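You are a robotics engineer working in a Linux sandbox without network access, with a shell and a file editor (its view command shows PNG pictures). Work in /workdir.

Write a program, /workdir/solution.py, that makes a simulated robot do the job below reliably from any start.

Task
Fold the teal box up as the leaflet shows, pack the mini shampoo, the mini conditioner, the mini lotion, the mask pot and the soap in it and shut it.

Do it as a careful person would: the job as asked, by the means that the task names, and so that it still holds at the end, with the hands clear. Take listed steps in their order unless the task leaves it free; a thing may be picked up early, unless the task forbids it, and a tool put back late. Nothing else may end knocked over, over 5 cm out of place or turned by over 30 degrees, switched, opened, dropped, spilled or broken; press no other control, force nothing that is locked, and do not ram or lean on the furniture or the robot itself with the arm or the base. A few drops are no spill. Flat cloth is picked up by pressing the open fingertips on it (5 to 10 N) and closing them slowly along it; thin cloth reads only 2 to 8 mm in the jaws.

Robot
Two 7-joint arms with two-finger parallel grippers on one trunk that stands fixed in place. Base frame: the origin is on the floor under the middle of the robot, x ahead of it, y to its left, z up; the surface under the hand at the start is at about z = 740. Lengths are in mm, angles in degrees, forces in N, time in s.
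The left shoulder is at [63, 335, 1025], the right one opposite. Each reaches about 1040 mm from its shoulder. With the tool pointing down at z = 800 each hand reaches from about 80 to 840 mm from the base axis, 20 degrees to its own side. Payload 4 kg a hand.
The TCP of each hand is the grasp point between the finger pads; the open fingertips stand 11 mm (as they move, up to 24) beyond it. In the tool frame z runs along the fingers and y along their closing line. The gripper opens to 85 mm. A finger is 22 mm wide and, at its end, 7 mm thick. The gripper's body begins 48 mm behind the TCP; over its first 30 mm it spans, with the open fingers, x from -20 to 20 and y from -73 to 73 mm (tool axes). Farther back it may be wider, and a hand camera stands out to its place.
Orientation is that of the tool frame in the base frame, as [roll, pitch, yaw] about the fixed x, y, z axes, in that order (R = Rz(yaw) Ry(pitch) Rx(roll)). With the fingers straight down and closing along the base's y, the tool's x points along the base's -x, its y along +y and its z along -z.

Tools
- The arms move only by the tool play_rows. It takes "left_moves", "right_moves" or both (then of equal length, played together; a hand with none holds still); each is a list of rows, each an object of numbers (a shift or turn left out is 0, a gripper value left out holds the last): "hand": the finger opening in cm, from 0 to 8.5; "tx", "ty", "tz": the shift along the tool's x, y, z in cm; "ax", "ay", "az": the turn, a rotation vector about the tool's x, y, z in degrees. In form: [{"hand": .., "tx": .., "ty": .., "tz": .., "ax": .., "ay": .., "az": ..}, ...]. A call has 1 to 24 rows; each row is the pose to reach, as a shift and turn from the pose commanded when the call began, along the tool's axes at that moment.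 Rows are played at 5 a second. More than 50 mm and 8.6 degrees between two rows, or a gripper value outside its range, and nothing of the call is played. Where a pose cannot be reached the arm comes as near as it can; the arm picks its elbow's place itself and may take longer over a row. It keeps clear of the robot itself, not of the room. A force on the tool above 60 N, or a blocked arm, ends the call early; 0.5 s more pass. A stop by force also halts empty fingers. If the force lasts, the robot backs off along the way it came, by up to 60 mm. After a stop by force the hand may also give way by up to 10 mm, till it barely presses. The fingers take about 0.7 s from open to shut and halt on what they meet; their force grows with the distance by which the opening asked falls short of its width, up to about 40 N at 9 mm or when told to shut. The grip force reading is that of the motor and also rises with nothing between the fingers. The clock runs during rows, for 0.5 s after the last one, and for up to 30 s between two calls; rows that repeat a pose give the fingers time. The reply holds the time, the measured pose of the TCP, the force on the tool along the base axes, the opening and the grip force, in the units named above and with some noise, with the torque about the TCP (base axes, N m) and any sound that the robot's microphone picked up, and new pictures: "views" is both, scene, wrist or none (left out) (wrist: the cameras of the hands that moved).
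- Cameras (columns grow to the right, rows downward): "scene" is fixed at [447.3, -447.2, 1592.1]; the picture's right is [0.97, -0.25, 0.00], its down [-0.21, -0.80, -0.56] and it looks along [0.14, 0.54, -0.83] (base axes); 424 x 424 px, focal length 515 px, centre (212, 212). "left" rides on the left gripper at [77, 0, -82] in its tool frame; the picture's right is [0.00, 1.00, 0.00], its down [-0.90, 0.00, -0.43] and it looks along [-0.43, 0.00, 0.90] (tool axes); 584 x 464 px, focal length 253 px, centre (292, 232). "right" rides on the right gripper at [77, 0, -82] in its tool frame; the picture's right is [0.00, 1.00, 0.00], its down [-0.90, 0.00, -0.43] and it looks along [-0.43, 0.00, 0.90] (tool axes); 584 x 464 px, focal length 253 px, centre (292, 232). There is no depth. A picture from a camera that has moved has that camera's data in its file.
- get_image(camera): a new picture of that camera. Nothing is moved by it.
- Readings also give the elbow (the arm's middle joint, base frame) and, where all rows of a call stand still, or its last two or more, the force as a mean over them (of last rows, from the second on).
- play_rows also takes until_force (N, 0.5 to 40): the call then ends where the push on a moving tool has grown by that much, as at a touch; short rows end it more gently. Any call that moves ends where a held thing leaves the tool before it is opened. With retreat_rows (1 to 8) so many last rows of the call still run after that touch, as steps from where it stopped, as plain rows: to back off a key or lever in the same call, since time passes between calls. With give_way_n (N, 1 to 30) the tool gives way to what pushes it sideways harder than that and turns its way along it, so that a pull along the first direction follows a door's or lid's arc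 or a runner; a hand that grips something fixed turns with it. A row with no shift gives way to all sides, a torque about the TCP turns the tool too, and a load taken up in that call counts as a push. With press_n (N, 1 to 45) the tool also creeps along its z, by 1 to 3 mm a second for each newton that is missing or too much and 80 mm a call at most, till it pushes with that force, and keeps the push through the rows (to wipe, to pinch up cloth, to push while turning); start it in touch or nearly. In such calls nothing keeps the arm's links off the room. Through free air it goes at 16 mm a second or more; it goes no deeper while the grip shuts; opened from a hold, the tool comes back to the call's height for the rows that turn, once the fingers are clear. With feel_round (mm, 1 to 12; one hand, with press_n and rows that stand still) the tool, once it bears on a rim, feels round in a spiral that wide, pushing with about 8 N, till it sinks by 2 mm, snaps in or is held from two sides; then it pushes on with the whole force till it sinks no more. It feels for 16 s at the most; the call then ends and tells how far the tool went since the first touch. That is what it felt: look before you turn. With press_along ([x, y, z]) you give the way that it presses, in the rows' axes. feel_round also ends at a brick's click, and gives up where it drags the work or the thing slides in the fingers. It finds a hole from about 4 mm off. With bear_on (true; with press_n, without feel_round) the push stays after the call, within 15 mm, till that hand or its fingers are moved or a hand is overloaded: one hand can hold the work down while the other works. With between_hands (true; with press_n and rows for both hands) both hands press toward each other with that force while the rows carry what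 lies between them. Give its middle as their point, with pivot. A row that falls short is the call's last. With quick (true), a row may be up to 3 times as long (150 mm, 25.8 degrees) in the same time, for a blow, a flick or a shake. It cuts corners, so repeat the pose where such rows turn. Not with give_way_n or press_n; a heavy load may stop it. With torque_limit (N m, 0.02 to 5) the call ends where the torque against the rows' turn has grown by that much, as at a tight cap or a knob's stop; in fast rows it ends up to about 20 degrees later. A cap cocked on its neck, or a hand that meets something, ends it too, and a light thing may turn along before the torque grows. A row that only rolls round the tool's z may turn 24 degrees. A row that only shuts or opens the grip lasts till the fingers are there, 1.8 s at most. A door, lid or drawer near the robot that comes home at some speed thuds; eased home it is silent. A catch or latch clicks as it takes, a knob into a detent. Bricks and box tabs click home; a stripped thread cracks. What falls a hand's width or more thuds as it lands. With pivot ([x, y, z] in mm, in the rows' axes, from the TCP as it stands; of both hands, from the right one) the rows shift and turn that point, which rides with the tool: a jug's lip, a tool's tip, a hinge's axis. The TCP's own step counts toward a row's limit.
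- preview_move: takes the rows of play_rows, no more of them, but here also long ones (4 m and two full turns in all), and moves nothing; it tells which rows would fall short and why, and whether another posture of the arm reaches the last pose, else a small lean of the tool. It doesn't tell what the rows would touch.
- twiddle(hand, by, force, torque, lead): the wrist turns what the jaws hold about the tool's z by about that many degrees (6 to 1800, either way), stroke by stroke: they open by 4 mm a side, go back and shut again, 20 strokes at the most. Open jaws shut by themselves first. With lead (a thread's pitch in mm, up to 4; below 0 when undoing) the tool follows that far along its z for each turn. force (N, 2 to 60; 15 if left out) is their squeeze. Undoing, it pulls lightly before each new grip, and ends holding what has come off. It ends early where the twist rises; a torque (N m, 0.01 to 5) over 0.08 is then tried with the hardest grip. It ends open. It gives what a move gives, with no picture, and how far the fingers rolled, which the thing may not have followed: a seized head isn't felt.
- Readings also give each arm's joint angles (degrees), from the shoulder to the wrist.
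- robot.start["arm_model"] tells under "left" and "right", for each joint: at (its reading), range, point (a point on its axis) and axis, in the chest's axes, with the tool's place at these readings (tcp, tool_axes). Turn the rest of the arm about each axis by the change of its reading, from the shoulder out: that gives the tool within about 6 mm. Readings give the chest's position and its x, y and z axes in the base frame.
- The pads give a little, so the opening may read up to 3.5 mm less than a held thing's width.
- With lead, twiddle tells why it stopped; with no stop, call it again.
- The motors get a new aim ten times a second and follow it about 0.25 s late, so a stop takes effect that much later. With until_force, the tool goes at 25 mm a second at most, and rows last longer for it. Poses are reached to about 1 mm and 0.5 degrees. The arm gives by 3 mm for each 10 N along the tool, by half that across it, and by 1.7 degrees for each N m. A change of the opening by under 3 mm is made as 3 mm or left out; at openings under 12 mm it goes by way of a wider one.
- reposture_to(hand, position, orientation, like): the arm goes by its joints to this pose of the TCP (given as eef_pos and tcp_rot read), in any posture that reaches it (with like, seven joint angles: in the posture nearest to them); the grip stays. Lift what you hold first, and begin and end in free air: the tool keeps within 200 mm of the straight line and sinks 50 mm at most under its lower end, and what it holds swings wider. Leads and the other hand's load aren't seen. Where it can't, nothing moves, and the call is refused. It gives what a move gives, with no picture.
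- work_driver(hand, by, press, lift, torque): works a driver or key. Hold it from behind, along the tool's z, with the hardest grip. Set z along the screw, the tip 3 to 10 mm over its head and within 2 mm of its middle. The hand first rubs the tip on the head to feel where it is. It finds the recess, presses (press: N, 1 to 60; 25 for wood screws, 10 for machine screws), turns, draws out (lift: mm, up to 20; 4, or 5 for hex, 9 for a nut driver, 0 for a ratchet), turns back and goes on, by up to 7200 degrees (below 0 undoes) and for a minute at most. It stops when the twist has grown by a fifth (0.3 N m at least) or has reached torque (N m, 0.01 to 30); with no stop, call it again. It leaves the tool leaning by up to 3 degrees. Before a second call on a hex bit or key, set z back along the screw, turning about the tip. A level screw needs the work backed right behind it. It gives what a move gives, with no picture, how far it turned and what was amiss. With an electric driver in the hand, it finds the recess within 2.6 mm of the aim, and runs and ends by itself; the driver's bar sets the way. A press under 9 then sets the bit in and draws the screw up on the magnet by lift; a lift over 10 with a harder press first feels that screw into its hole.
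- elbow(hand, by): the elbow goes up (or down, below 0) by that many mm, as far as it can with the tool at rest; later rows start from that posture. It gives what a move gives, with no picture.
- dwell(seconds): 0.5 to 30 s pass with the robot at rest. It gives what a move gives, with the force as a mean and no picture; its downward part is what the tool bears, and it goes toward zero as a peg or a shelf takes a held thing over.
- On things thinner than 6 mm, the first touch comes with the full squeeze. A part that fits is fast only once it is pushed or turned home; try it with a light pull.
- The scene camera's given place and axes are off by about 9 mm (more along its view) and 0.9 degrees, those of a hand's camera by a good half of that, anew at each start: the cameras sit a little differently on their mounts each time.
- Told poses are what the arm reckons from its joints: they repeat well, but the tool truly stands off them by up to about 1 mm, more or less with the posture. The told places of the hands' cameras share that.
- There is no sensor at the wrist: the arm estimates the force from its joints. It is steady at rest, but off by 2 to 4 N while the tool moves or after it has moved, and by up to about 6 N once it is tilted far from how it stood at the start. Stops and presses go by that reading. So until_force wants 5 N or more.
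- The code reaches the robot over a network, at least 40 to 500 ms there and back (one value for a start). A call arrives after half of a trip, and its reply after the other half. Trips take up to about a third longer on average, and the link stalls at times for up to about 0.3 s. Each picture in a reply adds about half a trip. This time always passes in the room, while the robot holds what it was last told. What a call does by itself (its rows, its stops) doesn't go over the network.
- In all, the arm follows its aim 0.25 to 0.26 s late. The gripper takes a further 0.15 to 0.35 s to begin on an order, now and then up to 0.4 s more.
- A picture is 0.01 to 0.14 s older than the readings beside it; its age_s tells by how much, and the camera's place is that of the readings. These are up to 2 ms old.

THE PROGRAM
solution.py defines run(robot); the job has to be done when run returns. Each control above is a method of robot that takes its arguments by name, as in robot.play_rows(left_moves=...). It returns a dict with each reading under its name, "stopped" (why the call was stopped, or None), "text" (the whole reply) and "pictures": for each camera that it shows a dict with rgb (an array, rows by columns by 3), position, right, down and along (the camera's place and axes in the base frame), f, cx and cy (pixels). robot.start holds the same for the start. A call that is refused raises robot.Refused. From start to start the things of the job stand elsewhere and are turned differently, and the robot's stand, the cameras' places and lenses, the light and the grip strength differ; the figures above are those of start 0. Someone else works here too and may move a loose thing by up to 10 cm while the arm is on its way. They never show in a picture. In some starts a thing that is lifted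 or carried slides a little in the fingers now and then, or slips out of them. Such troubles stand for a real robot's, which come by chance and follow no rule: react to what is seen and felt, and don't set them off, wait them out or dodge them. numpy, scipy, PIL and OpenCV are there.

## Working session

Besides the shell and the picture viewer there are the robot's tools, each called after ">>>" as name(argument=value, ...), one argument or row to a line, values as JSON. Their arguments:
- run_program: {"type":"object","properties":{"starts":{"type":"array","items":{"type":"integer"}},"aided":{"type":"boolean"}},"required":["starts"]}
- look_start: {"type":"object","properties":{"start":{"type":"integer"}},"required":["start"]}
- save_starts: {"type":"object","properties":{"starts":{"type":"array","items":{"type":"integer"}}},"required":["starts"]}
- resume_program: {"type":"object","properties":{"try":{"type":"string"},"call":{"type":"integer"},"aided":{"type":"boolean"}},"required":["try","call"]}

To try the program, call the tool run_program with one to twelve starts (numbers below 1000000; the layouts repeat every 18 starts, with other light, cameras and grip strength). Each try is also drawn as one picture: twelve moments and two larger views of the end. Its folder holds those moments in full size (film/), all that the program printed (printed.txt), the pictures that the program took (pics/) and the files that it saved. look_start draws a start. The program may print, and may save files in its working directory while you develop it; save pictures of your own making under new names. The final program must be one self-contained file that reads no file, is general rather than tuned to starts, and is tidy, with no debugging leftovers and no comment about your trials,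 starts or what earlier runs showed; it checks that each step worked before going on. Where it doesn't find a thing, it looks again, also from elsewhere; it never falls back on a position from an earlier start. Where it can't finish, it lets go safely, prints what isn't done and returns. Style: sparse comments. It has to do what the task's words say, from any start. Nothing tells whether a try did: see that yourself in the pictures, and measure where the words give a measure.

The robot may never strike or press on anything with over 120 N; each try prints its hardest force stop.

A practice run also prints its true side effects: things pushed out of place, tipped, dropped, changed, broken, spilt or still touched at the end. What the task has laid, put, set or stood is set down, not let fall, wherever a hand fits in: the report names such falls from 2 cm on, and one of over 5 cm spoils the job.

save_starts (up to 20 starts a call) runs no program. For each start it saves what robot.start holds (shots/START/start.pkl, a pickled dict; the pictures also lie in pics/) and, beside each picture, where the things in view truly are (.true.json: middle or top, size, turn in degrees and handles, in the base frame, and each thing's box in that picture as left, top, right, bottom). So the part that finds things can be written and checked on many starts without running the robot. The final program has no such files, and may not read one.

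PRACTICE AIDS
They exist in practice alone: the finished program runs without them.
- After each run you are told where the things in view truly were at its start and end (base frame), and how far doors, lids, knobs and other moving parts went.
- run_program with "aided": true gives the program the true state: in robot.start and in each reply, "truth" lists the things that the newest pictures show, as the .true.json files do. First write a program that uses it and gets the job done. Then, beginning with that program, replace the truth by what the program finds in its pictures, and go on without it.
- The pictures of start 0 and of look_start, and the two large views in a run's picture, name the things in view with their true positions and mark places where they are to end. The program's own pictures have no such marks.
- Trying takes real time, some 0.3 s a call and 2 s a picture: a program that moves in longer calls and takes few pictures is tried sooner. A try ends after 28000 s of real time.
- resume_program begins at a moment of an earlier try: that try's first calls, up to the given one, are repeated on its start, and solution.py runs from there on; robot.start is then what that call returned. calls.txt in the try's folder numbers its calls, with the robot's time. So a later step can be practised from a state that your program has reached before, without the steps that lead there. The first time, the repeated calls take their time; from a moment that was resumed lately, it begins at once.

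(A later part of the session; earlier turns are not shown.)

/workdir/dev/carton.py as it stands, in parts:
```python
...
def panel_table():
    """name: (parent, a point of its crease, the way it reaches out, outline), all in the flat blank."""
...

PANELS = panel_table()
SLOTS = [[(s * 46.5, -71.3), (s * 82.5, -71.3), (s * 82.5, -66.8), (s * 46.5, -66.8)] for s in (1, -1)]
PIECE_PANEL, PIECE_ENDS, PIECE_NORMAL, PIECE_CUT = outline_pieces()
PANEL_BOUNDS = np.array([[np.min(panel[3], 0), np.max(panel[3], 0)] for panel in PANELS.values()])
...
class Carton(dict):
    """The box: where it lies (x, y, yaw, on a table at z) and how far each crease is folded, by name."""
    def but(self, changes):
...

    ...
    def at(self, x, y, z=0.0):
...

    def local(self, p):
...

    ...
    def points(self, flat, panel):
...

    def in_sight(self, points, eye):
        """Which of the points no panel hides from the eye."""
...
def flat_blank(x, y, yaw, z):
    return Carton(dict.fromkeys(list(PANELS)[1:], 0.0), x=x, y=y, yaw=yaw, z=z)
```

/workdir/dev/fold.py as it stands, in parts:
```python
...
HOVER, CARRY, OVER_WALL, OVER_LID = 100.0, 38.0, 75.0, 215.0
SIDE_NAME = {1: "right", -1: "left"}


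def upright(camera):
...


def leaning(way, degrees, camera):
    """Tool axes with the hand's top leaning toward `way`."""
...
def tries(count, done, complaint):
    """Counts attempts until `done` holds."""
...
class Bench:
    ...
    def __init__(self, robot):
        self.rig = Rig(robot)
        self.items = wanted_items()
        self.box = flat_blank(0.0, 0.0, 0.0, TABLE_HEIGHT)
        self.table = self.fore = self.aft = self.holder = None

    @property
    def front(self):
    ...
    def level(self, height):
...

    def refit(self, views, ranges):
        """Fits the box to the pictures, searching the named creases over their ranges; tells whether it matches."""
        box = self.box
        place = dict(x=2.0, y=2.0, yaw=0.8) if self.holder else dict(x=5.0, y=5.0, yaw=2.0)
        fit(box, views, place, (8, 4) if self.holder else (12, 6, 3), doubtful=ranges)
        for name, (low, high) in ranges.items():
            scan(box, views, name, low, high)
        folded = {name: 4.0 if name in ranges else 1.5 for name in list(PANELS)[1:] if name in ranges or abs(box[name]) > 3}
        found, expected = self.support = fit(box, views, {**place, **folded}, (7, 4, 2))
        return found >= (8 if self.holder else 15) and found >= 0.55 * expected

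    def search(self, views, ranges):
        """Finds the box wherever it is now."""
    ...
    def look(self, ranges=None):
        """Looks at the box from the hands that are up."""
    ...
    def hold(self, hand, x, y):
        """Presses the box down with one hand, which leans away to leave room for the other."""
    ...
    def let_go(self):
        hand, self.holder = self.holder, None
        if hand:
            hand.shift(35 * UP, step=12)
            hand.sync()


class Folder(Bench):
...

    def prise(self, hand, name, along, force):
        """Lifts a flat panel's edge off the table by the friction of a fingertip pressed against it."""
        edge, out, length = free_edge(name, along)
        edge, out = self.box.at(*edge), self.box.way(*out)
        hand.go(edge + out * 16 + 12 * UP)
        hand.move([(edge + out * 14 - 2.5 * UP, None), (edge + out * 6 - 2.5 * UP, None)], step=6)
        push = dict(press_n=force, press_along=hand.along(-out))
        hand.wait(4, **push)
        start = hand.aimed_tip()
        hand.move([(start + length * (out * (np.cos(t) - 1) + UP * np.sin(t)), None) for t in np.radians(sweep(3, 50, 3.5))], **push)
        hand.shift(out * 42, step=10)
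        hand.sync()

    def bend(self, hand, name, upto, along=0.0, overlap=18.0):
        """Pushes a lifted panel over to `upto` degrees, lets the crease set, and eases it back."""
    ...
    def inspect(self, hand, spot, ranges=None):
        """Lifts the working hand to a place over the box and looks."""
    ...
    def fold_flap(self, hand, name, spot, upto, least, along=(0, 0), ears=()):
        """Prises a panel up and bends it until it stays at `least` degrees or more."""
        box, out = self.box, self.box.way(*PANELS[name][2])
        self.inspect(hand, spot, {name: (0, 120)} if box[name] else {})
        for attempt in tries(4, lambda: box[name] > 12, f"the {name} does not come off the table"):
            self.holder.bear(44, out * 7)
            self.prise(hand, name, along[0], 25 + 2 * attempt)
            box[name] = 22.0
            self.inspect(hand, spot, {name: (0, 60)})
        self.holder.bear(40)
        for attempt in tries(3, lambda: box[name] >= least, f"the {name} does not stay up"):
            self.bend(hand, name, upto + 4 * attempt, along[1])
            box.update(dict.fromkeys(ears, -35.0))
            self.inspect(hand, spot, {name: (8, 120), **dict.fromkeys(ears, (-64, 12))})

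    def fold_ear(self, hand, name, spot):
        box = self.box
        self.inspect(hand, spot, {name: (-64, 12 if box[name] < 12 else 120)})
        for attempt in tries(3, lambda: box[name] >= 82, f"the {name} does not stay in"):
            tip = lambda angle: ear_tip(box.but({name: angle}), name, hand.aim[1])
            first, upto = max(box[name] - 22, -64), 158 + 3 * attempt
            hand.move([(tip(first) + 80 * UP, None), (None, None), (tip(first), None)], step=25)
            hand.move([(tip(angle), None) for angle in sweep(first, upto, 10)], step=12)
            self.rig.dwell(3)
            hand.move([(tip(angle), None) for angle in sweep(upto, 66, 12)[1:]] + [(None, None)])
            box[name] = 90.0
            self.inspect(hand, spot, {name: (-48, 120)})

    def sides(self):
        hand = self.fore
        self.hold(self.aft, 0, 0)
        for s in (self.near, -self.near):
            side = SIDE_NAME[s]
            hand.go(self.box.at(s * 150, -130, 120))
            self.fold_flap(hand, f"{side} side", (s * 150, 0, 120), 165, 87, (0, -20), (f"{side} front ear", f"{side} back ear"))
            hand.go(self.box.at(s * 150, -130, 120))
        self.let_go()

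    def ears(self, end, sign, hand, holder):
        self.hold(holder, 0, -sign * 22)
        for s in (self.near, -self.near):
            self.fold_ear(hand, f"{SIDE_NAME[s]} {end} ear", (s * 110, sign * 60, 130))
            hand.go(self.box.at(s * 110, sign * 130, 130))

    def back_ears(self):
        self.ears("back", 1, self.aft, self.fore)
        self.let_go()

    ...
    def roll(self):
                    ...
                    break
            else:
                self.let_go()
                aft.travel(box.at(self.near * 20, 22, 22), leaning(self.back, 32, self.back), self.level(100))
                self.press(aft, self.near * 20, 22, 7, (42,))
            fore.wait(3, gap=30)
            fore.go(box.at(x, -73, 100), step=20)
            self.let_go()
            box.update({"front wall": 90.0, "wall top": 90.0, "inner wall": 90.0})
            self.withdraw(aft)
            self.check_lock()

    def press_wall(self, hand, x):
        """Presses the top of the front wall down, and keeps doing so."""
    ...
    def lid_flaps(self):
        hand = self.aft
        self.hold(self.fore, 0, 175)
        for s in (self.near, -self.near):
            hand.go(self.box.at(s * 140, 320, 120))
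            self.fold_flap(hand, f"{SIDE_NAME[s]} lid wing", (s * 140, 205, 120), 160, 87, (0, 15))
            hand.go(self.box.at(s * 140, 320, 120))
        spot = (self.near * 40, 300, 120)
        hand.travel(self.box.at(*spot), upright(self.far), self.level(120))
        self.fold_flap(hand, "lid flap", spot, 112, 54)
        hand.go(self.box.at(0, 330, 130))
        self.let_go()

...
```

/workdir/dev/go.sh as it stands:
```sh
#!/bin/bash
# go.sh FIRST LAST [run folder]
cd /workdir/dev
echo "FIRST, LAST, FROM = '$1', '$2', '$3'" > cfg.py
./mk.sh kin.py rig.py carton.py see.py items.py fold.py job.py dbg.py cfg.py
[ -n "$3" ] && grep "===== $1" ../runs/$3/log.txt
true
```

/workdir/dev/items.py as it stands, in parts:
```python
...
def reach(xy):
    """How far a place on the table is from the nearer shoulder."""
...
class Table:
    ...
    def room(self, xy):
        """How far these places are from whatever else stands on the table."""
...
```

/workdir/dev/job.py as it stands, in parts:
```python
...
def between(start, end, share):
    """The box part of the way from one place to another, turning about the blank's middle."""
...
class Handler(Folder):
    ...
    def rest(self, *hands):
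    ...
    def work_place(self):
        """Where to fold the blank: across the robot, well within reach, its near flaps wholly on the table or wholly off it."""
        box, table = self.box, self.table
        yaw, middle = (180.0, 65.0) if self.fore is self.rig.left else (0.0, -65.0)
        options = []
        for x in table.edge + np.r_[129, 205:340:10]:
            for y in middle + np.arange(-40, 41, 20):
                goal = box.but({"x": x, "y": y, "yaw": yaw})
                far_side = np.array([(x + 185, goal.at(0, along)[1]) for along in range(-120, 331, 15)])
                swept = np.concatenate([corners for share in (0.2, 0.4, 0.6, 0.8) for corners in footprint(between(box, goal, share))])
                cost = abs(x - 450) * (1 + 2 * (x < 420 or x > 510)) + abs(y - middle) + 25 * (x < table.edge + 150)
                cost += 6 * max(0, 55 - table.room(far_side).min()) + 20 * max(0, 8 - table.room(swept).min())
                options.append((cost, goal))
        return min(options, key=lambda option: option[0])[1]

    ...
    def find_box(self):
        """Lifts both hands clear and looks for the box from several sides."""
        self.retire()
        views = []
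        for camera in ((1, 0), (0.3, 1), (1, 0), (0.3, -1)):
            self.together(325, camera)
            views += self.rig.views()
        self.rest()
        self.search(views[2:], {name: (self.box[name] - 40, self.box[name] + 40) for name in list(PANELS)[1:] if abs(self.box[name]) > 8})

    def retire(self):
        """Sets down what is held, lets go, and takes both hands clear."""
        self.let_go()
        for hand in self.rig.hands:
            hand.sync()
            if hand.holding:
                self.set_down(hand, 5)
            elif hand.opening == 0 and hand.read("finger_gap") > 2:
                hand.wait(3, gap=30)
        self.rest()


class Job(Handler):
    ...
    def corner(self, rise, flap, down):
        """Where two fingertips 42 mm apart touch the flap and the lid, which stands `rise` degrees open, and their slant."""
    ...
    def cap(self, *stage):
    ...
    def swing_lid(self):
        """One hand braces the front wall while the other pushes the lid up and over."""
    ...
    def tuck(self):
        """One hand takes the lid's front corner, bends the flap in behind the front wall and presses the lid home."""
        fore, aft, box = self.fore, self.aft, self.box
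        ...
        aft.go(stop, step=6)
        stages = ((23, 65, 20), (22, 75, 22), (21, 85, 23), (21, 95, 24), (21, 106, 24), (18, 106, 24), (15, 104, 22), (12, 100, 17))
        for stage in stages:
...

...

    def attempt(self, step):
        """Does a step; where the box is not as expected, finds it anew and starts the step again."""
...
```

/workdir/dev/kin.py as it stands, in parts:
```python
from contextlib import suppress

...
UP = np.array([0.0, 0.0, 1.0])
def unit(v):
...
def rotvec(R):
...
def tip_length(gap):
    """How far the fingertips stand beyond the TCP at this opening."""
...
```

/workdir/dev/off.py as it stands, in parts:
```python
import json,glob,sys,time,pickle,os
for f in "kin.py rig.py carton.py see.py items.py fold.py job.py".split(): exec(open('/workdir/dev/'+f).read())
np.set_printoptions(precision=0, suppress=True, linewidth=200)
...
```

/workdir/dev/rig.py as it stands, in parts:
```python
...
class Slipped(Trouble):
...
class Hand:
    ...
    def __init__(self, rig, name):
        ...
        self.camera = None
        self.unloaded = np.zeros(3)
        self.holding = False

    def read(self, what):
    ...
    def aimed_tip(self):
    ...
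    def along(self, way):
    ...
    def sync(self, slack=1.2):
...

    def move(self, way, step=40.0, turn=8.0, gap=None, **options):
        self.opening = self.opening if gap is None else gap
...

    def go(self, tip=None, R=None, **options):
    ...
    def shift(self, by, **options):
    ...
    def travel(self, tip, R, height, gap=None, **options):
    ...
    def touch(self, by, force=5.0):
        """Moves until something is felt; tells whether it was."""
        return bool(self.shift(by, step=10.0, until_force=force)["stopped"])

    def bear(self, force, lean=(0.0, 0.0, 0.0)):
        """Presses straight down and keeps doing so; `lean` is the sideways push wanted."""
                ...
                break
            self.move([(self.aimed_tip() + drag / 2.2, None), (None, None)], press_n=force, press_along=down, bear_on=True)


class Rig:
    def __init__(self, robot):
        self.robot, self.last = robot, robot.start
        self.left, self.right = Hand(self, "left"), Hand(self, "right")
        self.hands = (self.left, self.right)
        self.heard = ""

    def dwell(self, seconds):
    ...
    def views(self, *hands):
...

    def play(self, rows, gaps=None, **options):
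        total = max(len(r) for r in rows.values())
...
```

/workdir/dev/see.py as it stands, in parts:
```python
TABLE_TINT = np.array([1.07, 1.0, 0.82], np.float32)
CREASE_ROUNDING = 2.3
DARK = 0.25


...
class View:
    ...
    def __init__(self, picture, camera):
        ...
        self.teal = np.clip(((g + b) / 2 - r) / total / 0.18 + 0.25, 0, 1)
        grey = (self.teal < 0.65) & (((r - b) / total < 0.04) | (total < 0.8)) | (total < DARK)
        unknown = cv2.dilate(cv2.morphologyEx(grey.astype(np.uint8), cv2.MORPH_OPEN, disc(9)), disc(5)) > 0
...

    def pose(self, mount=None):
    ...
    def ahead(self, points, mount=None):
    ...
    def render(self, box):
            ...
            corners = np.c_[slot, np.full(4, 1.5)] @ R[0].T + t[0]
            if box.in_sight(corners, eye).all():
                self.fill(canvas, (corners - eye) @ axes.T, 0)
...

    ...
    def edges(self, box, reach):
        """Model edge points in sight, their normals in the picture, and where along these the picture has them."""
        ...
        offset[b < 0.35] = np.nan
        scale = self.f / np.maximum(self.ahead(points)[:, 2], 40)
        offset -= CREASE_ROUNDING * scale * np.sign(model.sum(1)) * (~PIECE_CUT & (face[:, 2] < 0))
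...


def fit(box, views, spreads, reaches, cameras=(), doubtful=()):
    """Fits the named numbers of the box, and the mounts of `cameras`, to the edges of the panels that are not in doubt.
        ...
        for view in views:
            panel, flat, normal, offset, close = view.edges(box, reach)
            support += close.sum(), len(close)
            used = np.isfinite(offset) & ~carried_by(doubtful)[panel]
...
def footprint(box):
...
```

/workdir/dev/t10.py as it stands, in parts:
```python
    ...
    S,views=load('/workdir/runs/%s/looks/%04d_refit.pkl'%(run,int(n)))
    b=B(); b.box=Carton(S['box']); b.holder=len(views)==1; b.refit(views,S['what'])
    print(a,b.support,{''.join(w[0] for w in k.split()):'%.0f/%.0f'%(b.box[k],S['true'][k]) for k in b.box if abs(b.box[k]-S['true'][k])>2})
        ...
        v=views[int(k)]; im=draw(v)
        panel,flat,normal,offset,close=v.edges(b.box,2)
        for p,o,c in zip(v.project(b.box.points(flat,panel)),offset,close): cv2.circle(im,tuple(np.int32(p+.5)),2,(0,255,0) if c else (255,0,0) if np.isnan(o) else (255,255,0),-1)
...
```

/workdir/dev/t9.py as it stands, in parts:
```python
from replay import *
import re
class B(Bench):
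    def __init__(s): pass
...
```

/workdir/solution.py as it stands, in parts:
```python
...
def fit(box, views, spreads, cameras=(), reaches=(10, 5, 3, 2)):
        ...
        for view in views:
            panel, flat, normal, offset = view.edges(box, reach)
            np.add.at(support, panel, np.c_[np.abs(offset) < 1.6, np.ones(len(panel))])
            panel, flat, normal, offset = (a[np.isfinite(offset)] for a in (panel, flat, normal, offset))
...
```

View /workdir/pics/v.png

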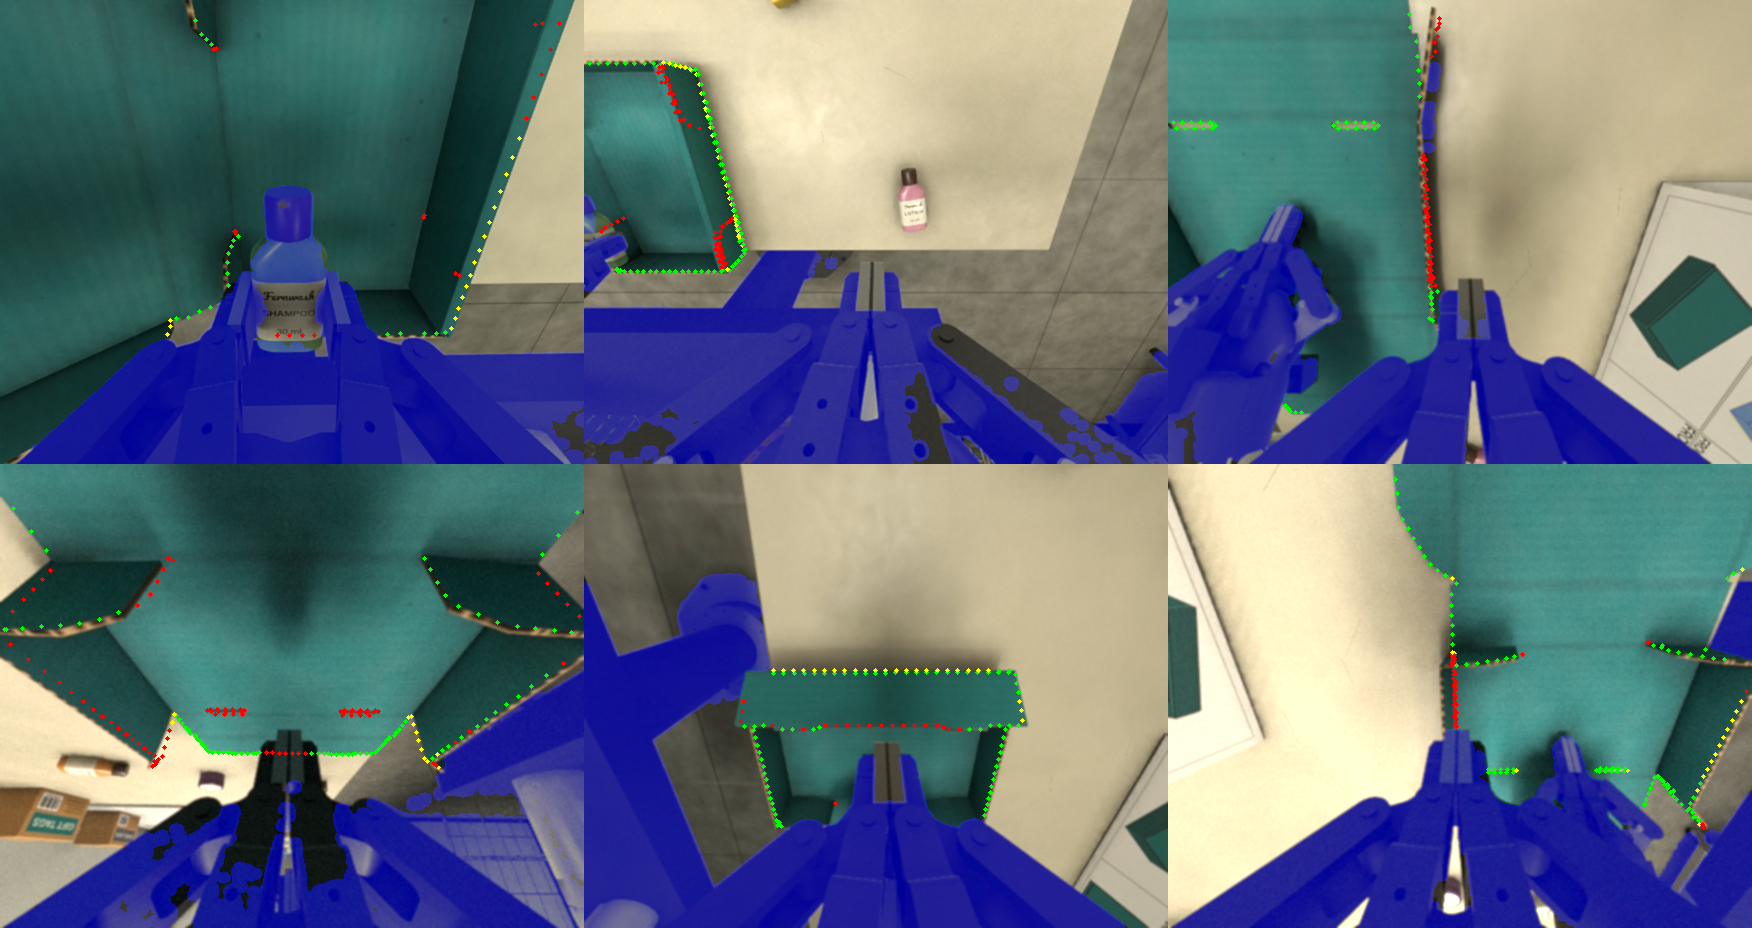

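```bash
cd /workdir/dev; python3 - <<'EOF'
def sub(path, *pairs):
    s=open(path).read()
    for old,new in pairs:
        assert s.count(old)==1,(path,s.count(old),old)
        s=s.replace(old,new)
    open(path,'w').write(s)
def cut(path,a,b):
    s=open(path).read(); i=s.index(a); return s[i:s.index(b,i)] if b else s[i:]
sub('kin.py',("from contextlib import suppress","import re\nfrom contextlib import suppress"))
sub('see.py',("            if box.in_sight(corners, eye).all():","            if unit(eye - corners[0])[2] > 0.65 and box.in_sight(corners, eye).all():"),
    ("(total < DARK)","(total < 0.33)"),("\nDARK = 0.25",""))
sub('rig.py',("        self.unloaded = np.zeros(3)\n","        self.unloaded, self.strain = np.zeros(3), np.zeros(3)\n"),
 ("""            self.move([(self.aimed_tip() + drag / 2.2, None), (None, None)], press_n=force, press_along=down, bear_on=True)
""","""            self.move([(self.aimed_tip() + drag / 2.2, None), (None, None)], press_n=force, press_along=down, bear_on=True)
            self.strain += drag / 2.2
        self.strain[2] = -0.62 * force

    def ease_off(self):
        \"\"\"Ends a press by undoing the arm's strain, so that nothing is dragged along.\"\"\"
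        slack, self.strain = self.aimed_tip() - self.strain, np.zeros(3)
        self.move([(slack, None), (slack + 14 * UP, None)], step=7)
        self.sync()
"""),
 (cut('rig.py',"    def play(self",None),'''    def send(self, rows, gaps, options):
        """Plays up to 24 rows; gives the reason for a stop, if there was one."""
        call = dict(options)
        for hand, poses in rows.items():
            p0, R0 = hand.aim
            grip = {} if gaps.get(hand) is None else {"hand": round(gaps[hand] / 10.0, 2)}
            steps = [np.r_[R0.T @ (p - p0) / 10.0, rotvec(R0.T @ R)].round(3).tolist() for p, R in poses]
            call[hand.name + "_moves"] = [{**dict(zip(("tx", "ty", "tz", "ax", "ay", "az"), step)), **grip} for step in steps]
        self.last = self.robot.play_rows(**call)
        stopped = self.last["stopped"] or ""
        self.heard += str(self.last.get("heard") or "")
        for hand, poses in rows.items():
            hand.aim = hand.pose() if stopped or "press_n" in options else poses[-1]
        for hand in rows:
            if hand.holding and hand.read("finger_gap") < 15:
                hand.holding = False
                raise Slipped("a thing slipped out of the fingers")
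        return stopped

    def play(self, rows, gaps=None, **options):
        """Plays rows of any number; goes on where the card merely left the fingers. Tells whether it was stopped."""
        total = max(len(poses) for poses in rows.values())
        rows = {hand: poses + poses[-1:] * (total - len(poses)) for hand, poses in rows.items()}
        for first in range(0, total, 24):
            stopped = self.send({hand: poses[first:first + 24] for hand, poses in rows.items()}, gaps or {}, options)
            row = re.search(r"row (\\d+).*held thing", stopped)
            if row:
                left = {hand: poses[first + int(row[1]) - 1:] for hand, poses in rows.items()}
                return self.play({hand: hand.rows_to(*poses[0]) + poses[1:] for hand, poses in left.items()}, gaps, **options)
            if stopped:
                return True
        return False
'''),
 ("""    def move(self, way,""","""    def rows_to(self, p, R):
        return self.rows([(p + R[:, 2] * tip_length(self.opening), R)], 15.0, 5.0)

    def move(self, way,"""),
 ("""        return bool(self.shift(by, step=10.0, until_force=force)["stopped"])""","""        return self.shift(by, step=10.0, until_force=force)"""))
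sub('fold.py',("""            hand.shift(35 * UP, step=12)
            hand.sync()
""","""            hand.ease_off()
"""),
 ("""        folded = {name: 4.0 if name in ranges else 1.5 for name in list(PANELS)[1:] if name in ranges or abs(box[name]) > 3}
        found, expected = self.support = fit(box, views, {**place, **folded}, (7, 4, 2))
        return found >= (8 if self.holder else 15) and found >= 0.55 * expected
""","""        folded = {name: 4.0 if name in ranges else 1.5 for name in self.loose_creases() if name in ranges or abs(box[name]) > 3}
        found, expected = self.support = fit(box, views, {**place, **folded}, (7, 4, 2))
        return found >= 8 and found >= (0.3 if self.holder else self.least_match) * expected
"""),
 ("""    def refit(self""","""    def loose_creases(self):
        return [name for name in CREASES if name not in LOCKED or self.box["wall top"] < 80]

    def refit(self"""),
 ("""        self.table = self.fore = self.aft = self.holder = None
""","""        self.table = self.fore = self.aft = self.holder = None
        self.least_match = 0.5
"""),
 ("""SIDE_NAME = {1: "right", -1: "left"}
""","""SIDE_NAME = {1: "right", -1: "left"}
LOCKED = dict.fromkeys(("front wall", "wall top", "inner wall", "right side", "left side", "right front ear", "left front ear"), 90.0)
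"""),
 ("""            box.update({"front wall": 90.0, "wall top": 90.0, "inner wall": 90.0})
""","""            box.update(LOCKED)
"""),
 ("    def prise(self, hand, name, along, force):","    def prise(self, hand, name, along, attempt):"),
 ("""        hand.go(edge + out * 16 + 12 * UP)
        hand.move([(edge + out * 14 - 2.5 * UP, None), (edge + out * 6 - 2.5 * UP, None)], step=6)
        push = dict(press_n=force, press_along=hand.along(-out))
""","""        low = UP * (-2.5 if (edge + out * 12)[0] > self.table.edge + 6 else (0.0, -1.0, 1.0)[attempt % 3])
        hand.move([(edge + out * 16 + 60 * UP, None), (edge + out * 16 + 12 * UP, None)])
        hand.move([(edge + out * 14 + low, None), (edge + out * 6 + low, None)], step=6)
        push = dict(press_n=min(25 + attempt, 30), press_along=hand.along(-out))
"""),
 (cut('fold.py','        for attempt in tries(4, lambda: box[name] > 12, f"the {name} does not come off the table"):',"    def fold_ear"),
'''        for attempt in tries(7, lambda: box[name] >= least, f"the {name} does not stay up"):
            if box[name] < 16:
                self.holder.bear(44, out * 7)
                self.prise(hand, name, along[0], attempt)
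                box[name] = 28.0
                self.inspect(hand, spot, {name: (0, 64)})
                self.holder.bear(40)
            else:
                self.bend(hand, name, upto, along[1])
                upto = min(upto + 4, 174)
                box.update(dict.fromkeys(ears, -30.0))
                self.inspect(hand, spot, {name: (0, 120), **dict.fromkeys(ears[:1], (-64, 12))})

'''),
 (cut('fold.py',"    def sides(self):","    def back_ears"),'''    def sides(self):
        self.hold(self.aft, 0, 0)
        for s, upto in ((self.near, 165), (-self.near, 171)):
            side = SIDE_NAME[s]
            self.fore.go(self.box.at(s * 70, -110, 130))
            self.fold_flap(self.fore, f"{side} side", (s * 70, -50, 130), upto, 86, (0, -20), (f"{side} front ear", f"{side} back ear"))
        self.let_go()

    def ears(self, end, sign, hand, holder):
        self.hold(holder, 0, -sign * 22)
        for s in (self.near, -self.near):
            hand.go(self.box.at(s * 85, sign * 120, 130))
            self.fold_ear(hand, f"{SIDE_NAME[s]} {end} ear", (s * 85, sign * 60, 130))

'''),
 ("""            hand.go(self.box.at(s * 140, 320, 120))
            self.fold_flap(hand, f"{SIDE_NAME[s]} lid wing", (s * 140, 205, 120), 160, 87, (0, 15))
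            hand.go(self.box.at(s * 140, 320, 120))
        spot = (self.near * 40, 300, 120)
        hand.travel(self.box.at(*spot), upright(self.far), self.level(120))
""","""            hand.go(self.box.at(s * 70, 290, 130))
            self.fold_flap(hand, f"{SIDE_NAME[s]} lid wing", (s * 70, 235, 130), 161, 86, (-3, 15))
        spot = (self.near * 40, 300, 120)
        hand.go(self.box.at(*spot))
        hand.travel(self.box.at(*spot), upright(self.far), self.level(120))
"""))
sub('carton.py',("PANELS = panel_table()\n","PANELS = panel_table()\nCREASES = list(PANELS)[1:]\n"),("dict.fromkeys(list(PANELS)[1:], 0.0)","dict.fromkeys(CREASES, 0.0)"))
sub('job.py',(cut('job.py',"        for x in table.edge + np.r_[129","        return min(options, key=lambda option: option[0])[1]"),
'''        for x in table.edge + np.r_[129, 205:340:5]:
            for y in middle + np.arange(-40, 41, 10):
                goal = box.but({"x": x, "y": y, "yaw": yaw})
                far_side = table.room(np.array([(x + 192 - 12 * (along > 135), goal.at(0, along)[1]) for along in range(-130, 266, 15)])).min()
                near_side = reach(np.array([(x - 174, goal.at(0, along)[1]) for along in (-85, 218)])).min()
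                swept = np.concatenate([corners for share in (0.2, 0.4, 0.6, 0.8) for corners in footprint(between(box, goal, share))])
                cost = abs(x - 450) * (1 + 2 * (x > 510)) + abs(y - middle) + 25 * (x < table.edge + 150) + 15 * max(0, 252 - near_side)
                cost += 1.5 * max(0, 45 - far_side) + 10 * max(0, 8 - far_side) + 10 * max(0, 8 - table.room(swept).min())
                options.append((cost, goal))
'''),
 (cut('job.py',"        self.search(views[2:]","\n    def retire"),'''        before = self.box.at(0, 0)
        self.search(views[2:], {name: (self.box[name] - 40, self.box[name] + 40) for name in self.loose_creases() if abs(self.box[name]) > 8})
        if np.linalg.norm(self.box.at(0, 0) - before) < 10:
            self.least_match = max(self.least_match - 0.1, 0.3)
'''),
 (cut('job.py',"        stages = ((23, 65, 20)","    def attempt"),'''        stages = ((23, 65, 20), (22, 75, 22), (21, 85, 23), (21, 95, 24), (21, 106, 24), (21, 118, 24), (18, 122, 23), (15, 120, 21), (12, 116, 17))
        for stage in stages:
            fore.move([self.cap(*stage)], step=5, turn=4)
        _, high, slant = self.corner(*stages[-1])
        for tilt, gap in ((slant / 2, 52), (0, 70)):
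            across = self.back * np.cos(np.radians(tilt)) + UP * np.sin(np.radians(tilt))
            fore.move([(high - across * gap / 2, leaning(self.front, tilt, self.far)), (None, None)], gap=gap)
        fore.go(box.at(0, box.local(high)[1] - 3, 51) - self.back * 35, step=3)
        self.rig.dwell(3)
        aft.shift(self.back * 30, step=6)
        fore.sync()
        fore.shift(12 * UP, step=3)
        fore.shift(60 * UP + self.front * 60)

    def press_lid(self):
        self.fore.travel(self.box.at(0, -48, 90), upright(self.far), self.level(130), gap=0)
        self.fore.touch(-39 * UP, 14)
        self.rig.dwell(2)
        self.fore.shift(12 * UP, step=3)

    def lid_rise(self):
        return 180 - self.box["back wall"] - self.box["lid"]

    def look_at_lid(self):
        self.box.update({"back wall": 88.0, "lid": 91.0, "lid flap": 90.0})
        self.rest()
        self.look({"lid": (-5, 95), "back wall": (34, 90)})

    def shut(self):
        self.rest()
        self.look()
        for _ in tries(4, lambda: self.lid_rise() < 5, "the lid does not stay shut"):
            if self.lid_rise() > 15:
                self.press_wall(self.fore, 0)
                self.let_go()
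                self.inspect(self.fore, (0, -110, 150))
                self.swing_lid()
                self.tuck()
                self.look_at_lid()
            if self.lid_rise() <= 15:
                self.press_lid()
                self.look_at_lid()

'''))
EOF
grep -n "stopped\|\.play(" *.py | grep -v "^[xetbr][0-9a.]\|dbg" ; python3 t9.py 057 | grep -v "[lr]be': '-[0-9]*/-[0-9]*'}"; sed -i 's/b=B(); b.box/b=B(); b.least_match=.5; b.box/' t9.py t10.py;  python3 t9.py 057 | grep -v "[lr]be': '-[0-9]*/-[0-9]*'}"
```

```text
job.py:32:        self.rig.play(rows)
job.py:51:        rig.play({hand: hand.rows([(np.r_[min(hand.tip()[0], 470), hand.tip()[1], self.level(335)], None)]) for hand in rig.hands},
job.py:251:        self.rig.play({hand: hand.rows([pose(hand, 0, 15)], 30) for hand in spots})
job.py:254:        self.rig.play({hand: [hand.rows([pose(hand, *point)], 999, 999)[0] for point in way] for hand in spots})
rig.py:69:        return self.rig.play({self: self.rows(way, step, turn)}, {self: gap}, **options)
rig.py:181:        stopped = self.last["stopped"] or ""
rig.py:184:            hand.aim = hand.pose() if stopped or "press_n" in options else poses[-1]
rig.py:189:        return stopped
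rig.py:192:        """Plays rows of any number; goes on where the card merely left the fingers. Tells whether it was stopped."""
rig.py:196:            stopped = self.send({hand: poses[first:first + 24] for hand, poses in rows.items()}, gaps or {}, options)
rig.py:197:            row = re.search(r"row (\d+).*held thing", stopped)
rig.py:200:                return self.play({hand: hand.rows_to(*poses[0]) + poses[1:] for hand, poses in left.items()}, gaps, **options)
rig.py:201:            if stopped:
057_start10 173 H True 90/131 [1.5, 0.2, -0.0] {}
057_start10 260  True 167/280 [1.0, 0.8, 0.2] {}
057_start11 154  True 236/338 [-0.0, -0.0, 0.2] {}
057_start11 244 H True 88/112 [-0.3, 0.4, -0.2] {'iw': '85/78'}
057_start11 282  True 165/295 [0.2, -0.3, 0.3] {}
057_start11 415  True 114/216 [-0.5, 1.0, 0.1] {}
057_start11 435  True 132/204 [-0.4, 1.3, -0.1] {}
057_start11 454  False 60/124 [-2.3, 1.4, -0.4] {}
057_start11 514  True 136/179 [-0.5, 3.0, 0.3] {}
057_start14 177 H True 49/104 [0.4, 1.1, -0.1] {}
057_start14 206 H True 93/135 [2.3, 1.6, -0.1] {}
057_start14 223 H True 91/142 [-1.8, 0.9, 0.3] {}
057_start14 229  True 181/267 [-0.3, 0.8, 0.1] {}
057_start14 296 H True 71/117 [0.4, 0.3, 0.3] {'iw': '85/78'}
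146 rms [0.93, 1.01, 0.37, 6.04] share 0.838Traceback (most recent call last):
  File "/workdir/dev/t9.py", line 13, in <module>
    ok=b.refit(views,S['what']); t=S['true']; e=[b.box['x']-t['x'],b.box['y']-t['y'],wrap(b.box['yaw']-t['yaw'])]
  File "<string>", line 123, in refit
AttributeError: 'B' object has no attribute 'least_match'
```

```bash
cd /workdir/dev; python3 - <<'EOF'
s=open('rig.py').read()
s=s.replace('''        for hand in rows:
            if hand.holding and''','''        if "held thing" in stopped and any(hand.holding for hand in rows):
            self.dwell(0.6)
        for hand in rows:
            if hand.holding and''')
open('rig.py','w').write(s)
for f in ('t9.py','t10.py'):
    s=open(f).read().replace("b.box=Carton(S['box']);","b.box=Carton(S['box']); b.box.update(LOCKED if b.box['wall top']>80 else {});"); open(f,'w').write(s)
EOF
python3 t10.py 057_start11:282 057_start11:454 057_start11:514
```

```text
057_start11:282 [178. 237.] {}
057_start11:454 [ 59. 124.] {'rbe': '91/88', 'x': '441/444'}
057_start11:514 [139. 178.] {'lf': '59/62', 'rbe': '91/88', 'y': '-68/-71'}
```

View /workdir/pics/v.png

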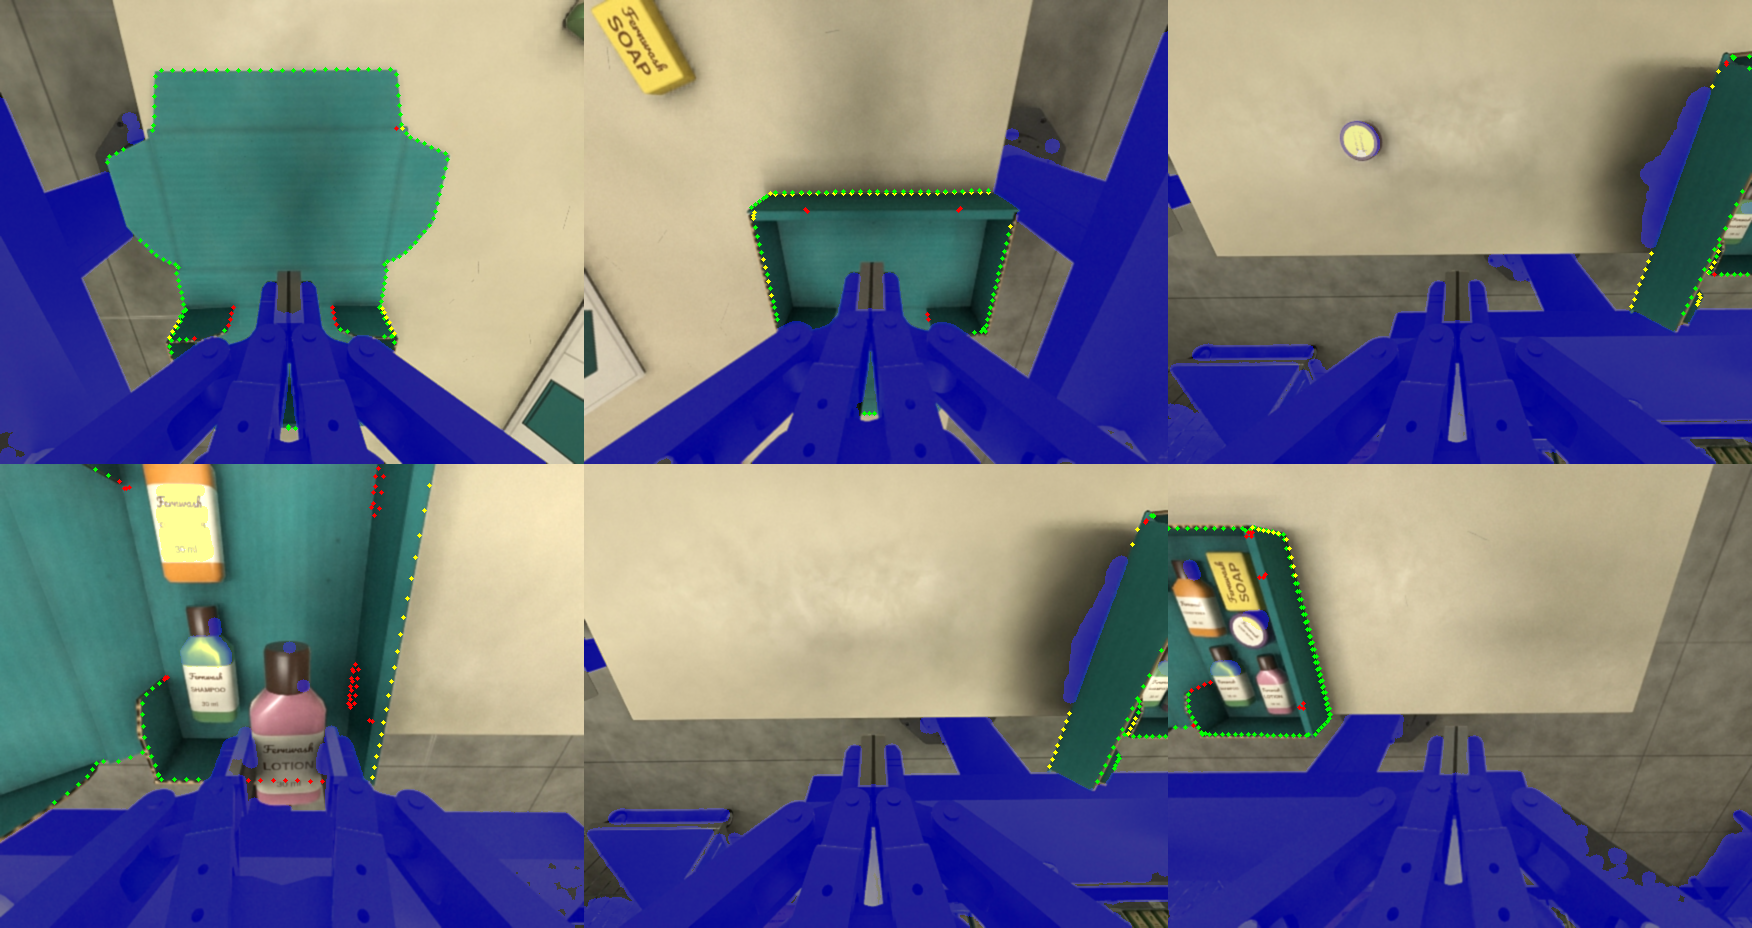

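```bash
cd /workdir/dev; cat > ed.py <<'EOF'
def sub(path, *pairs):
    s=open(path).read()
    for old,new in pairs:
        assert s.count(old)==1,(path,s.count(old),old)
        s=s.replace(old,new)
    open(path,'w').write(s)
def cut(path,a,b=None):
    s=open(path).read(); i=s.index(a); return s[i:s.index(b,i)] if b else s[i:]
EOF
python3 - <<'EOF'
from ed import *
sub('see.py',(cut('see.py',"        scale = self.f","\n\ndef fit"),'''        foot = ~PIECE_CUT & (face[:, 2] < 0) & (points[:, 2] < box["z"] + 5)
        offset -= foot * np.sign(model.sum(1)) * FOOT_SHADOW * self.f / np.maximum(self.ahead(points)[:, 2], 40)
        return PIECE_PANEL[expected], flat[expected], normal[expected], offset[expected]
'''),("CREASE_ROUNDING = 2.3","FOOT_SHADOW = 2.6"),
('''offset, close = view.edges(box, reach)
            support += close.sum(), len(close)''','''offset = view.edges(box, reach)
            support += np.sum(np.abs(offset) < 2.2), len(offset)'''),
("            if unit(eye - corners[0])[2] > 0.65 and",'            if box["wall top"] < 80 and unit(eye - corners[0])[2] > 0.65 and'))
sub('fold.py',("{**place, **folded}, (7, 4, 2))","{**place, **folded}, (7, 4, 4))"))
sub('t10.py',("panel,flat,normal,offset,close=v.edges(b.box,2)","panel,flat,normal,offset=v.edges(b.box,4); close=np.abs(offset)<2.2"))
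EOF
python3 t9.py 057 | grep -v "[lr]be': '-[0-9]*/-[0-9]*'}"; ./go.sh survey shut
```

```text
057_start11 154  True 234/338 [-0.0, -0.0, 0.2] {}
057_start11 415  True 113/174 [-0.3, -0.1, 0.1] {}
057_start11 435  True 128/248 [-0.5, 0.7, 0.1] {}
057_start14 177 H True 68/103 [-0.0, 1.1, -0.1] {}
057_start14 223 H True 97/141 [-1.6, 0.9, 0.3] {}
057_start14 229  True 181/267 [-0.1, 0.6, 0.1] {}
057_start14 296 H True 90/116 [0.5, 0.4, 0.2] {'iw': '84/78'}
146 rms [0.94, 0.98, 0.38, 5.98] share 0.877
```

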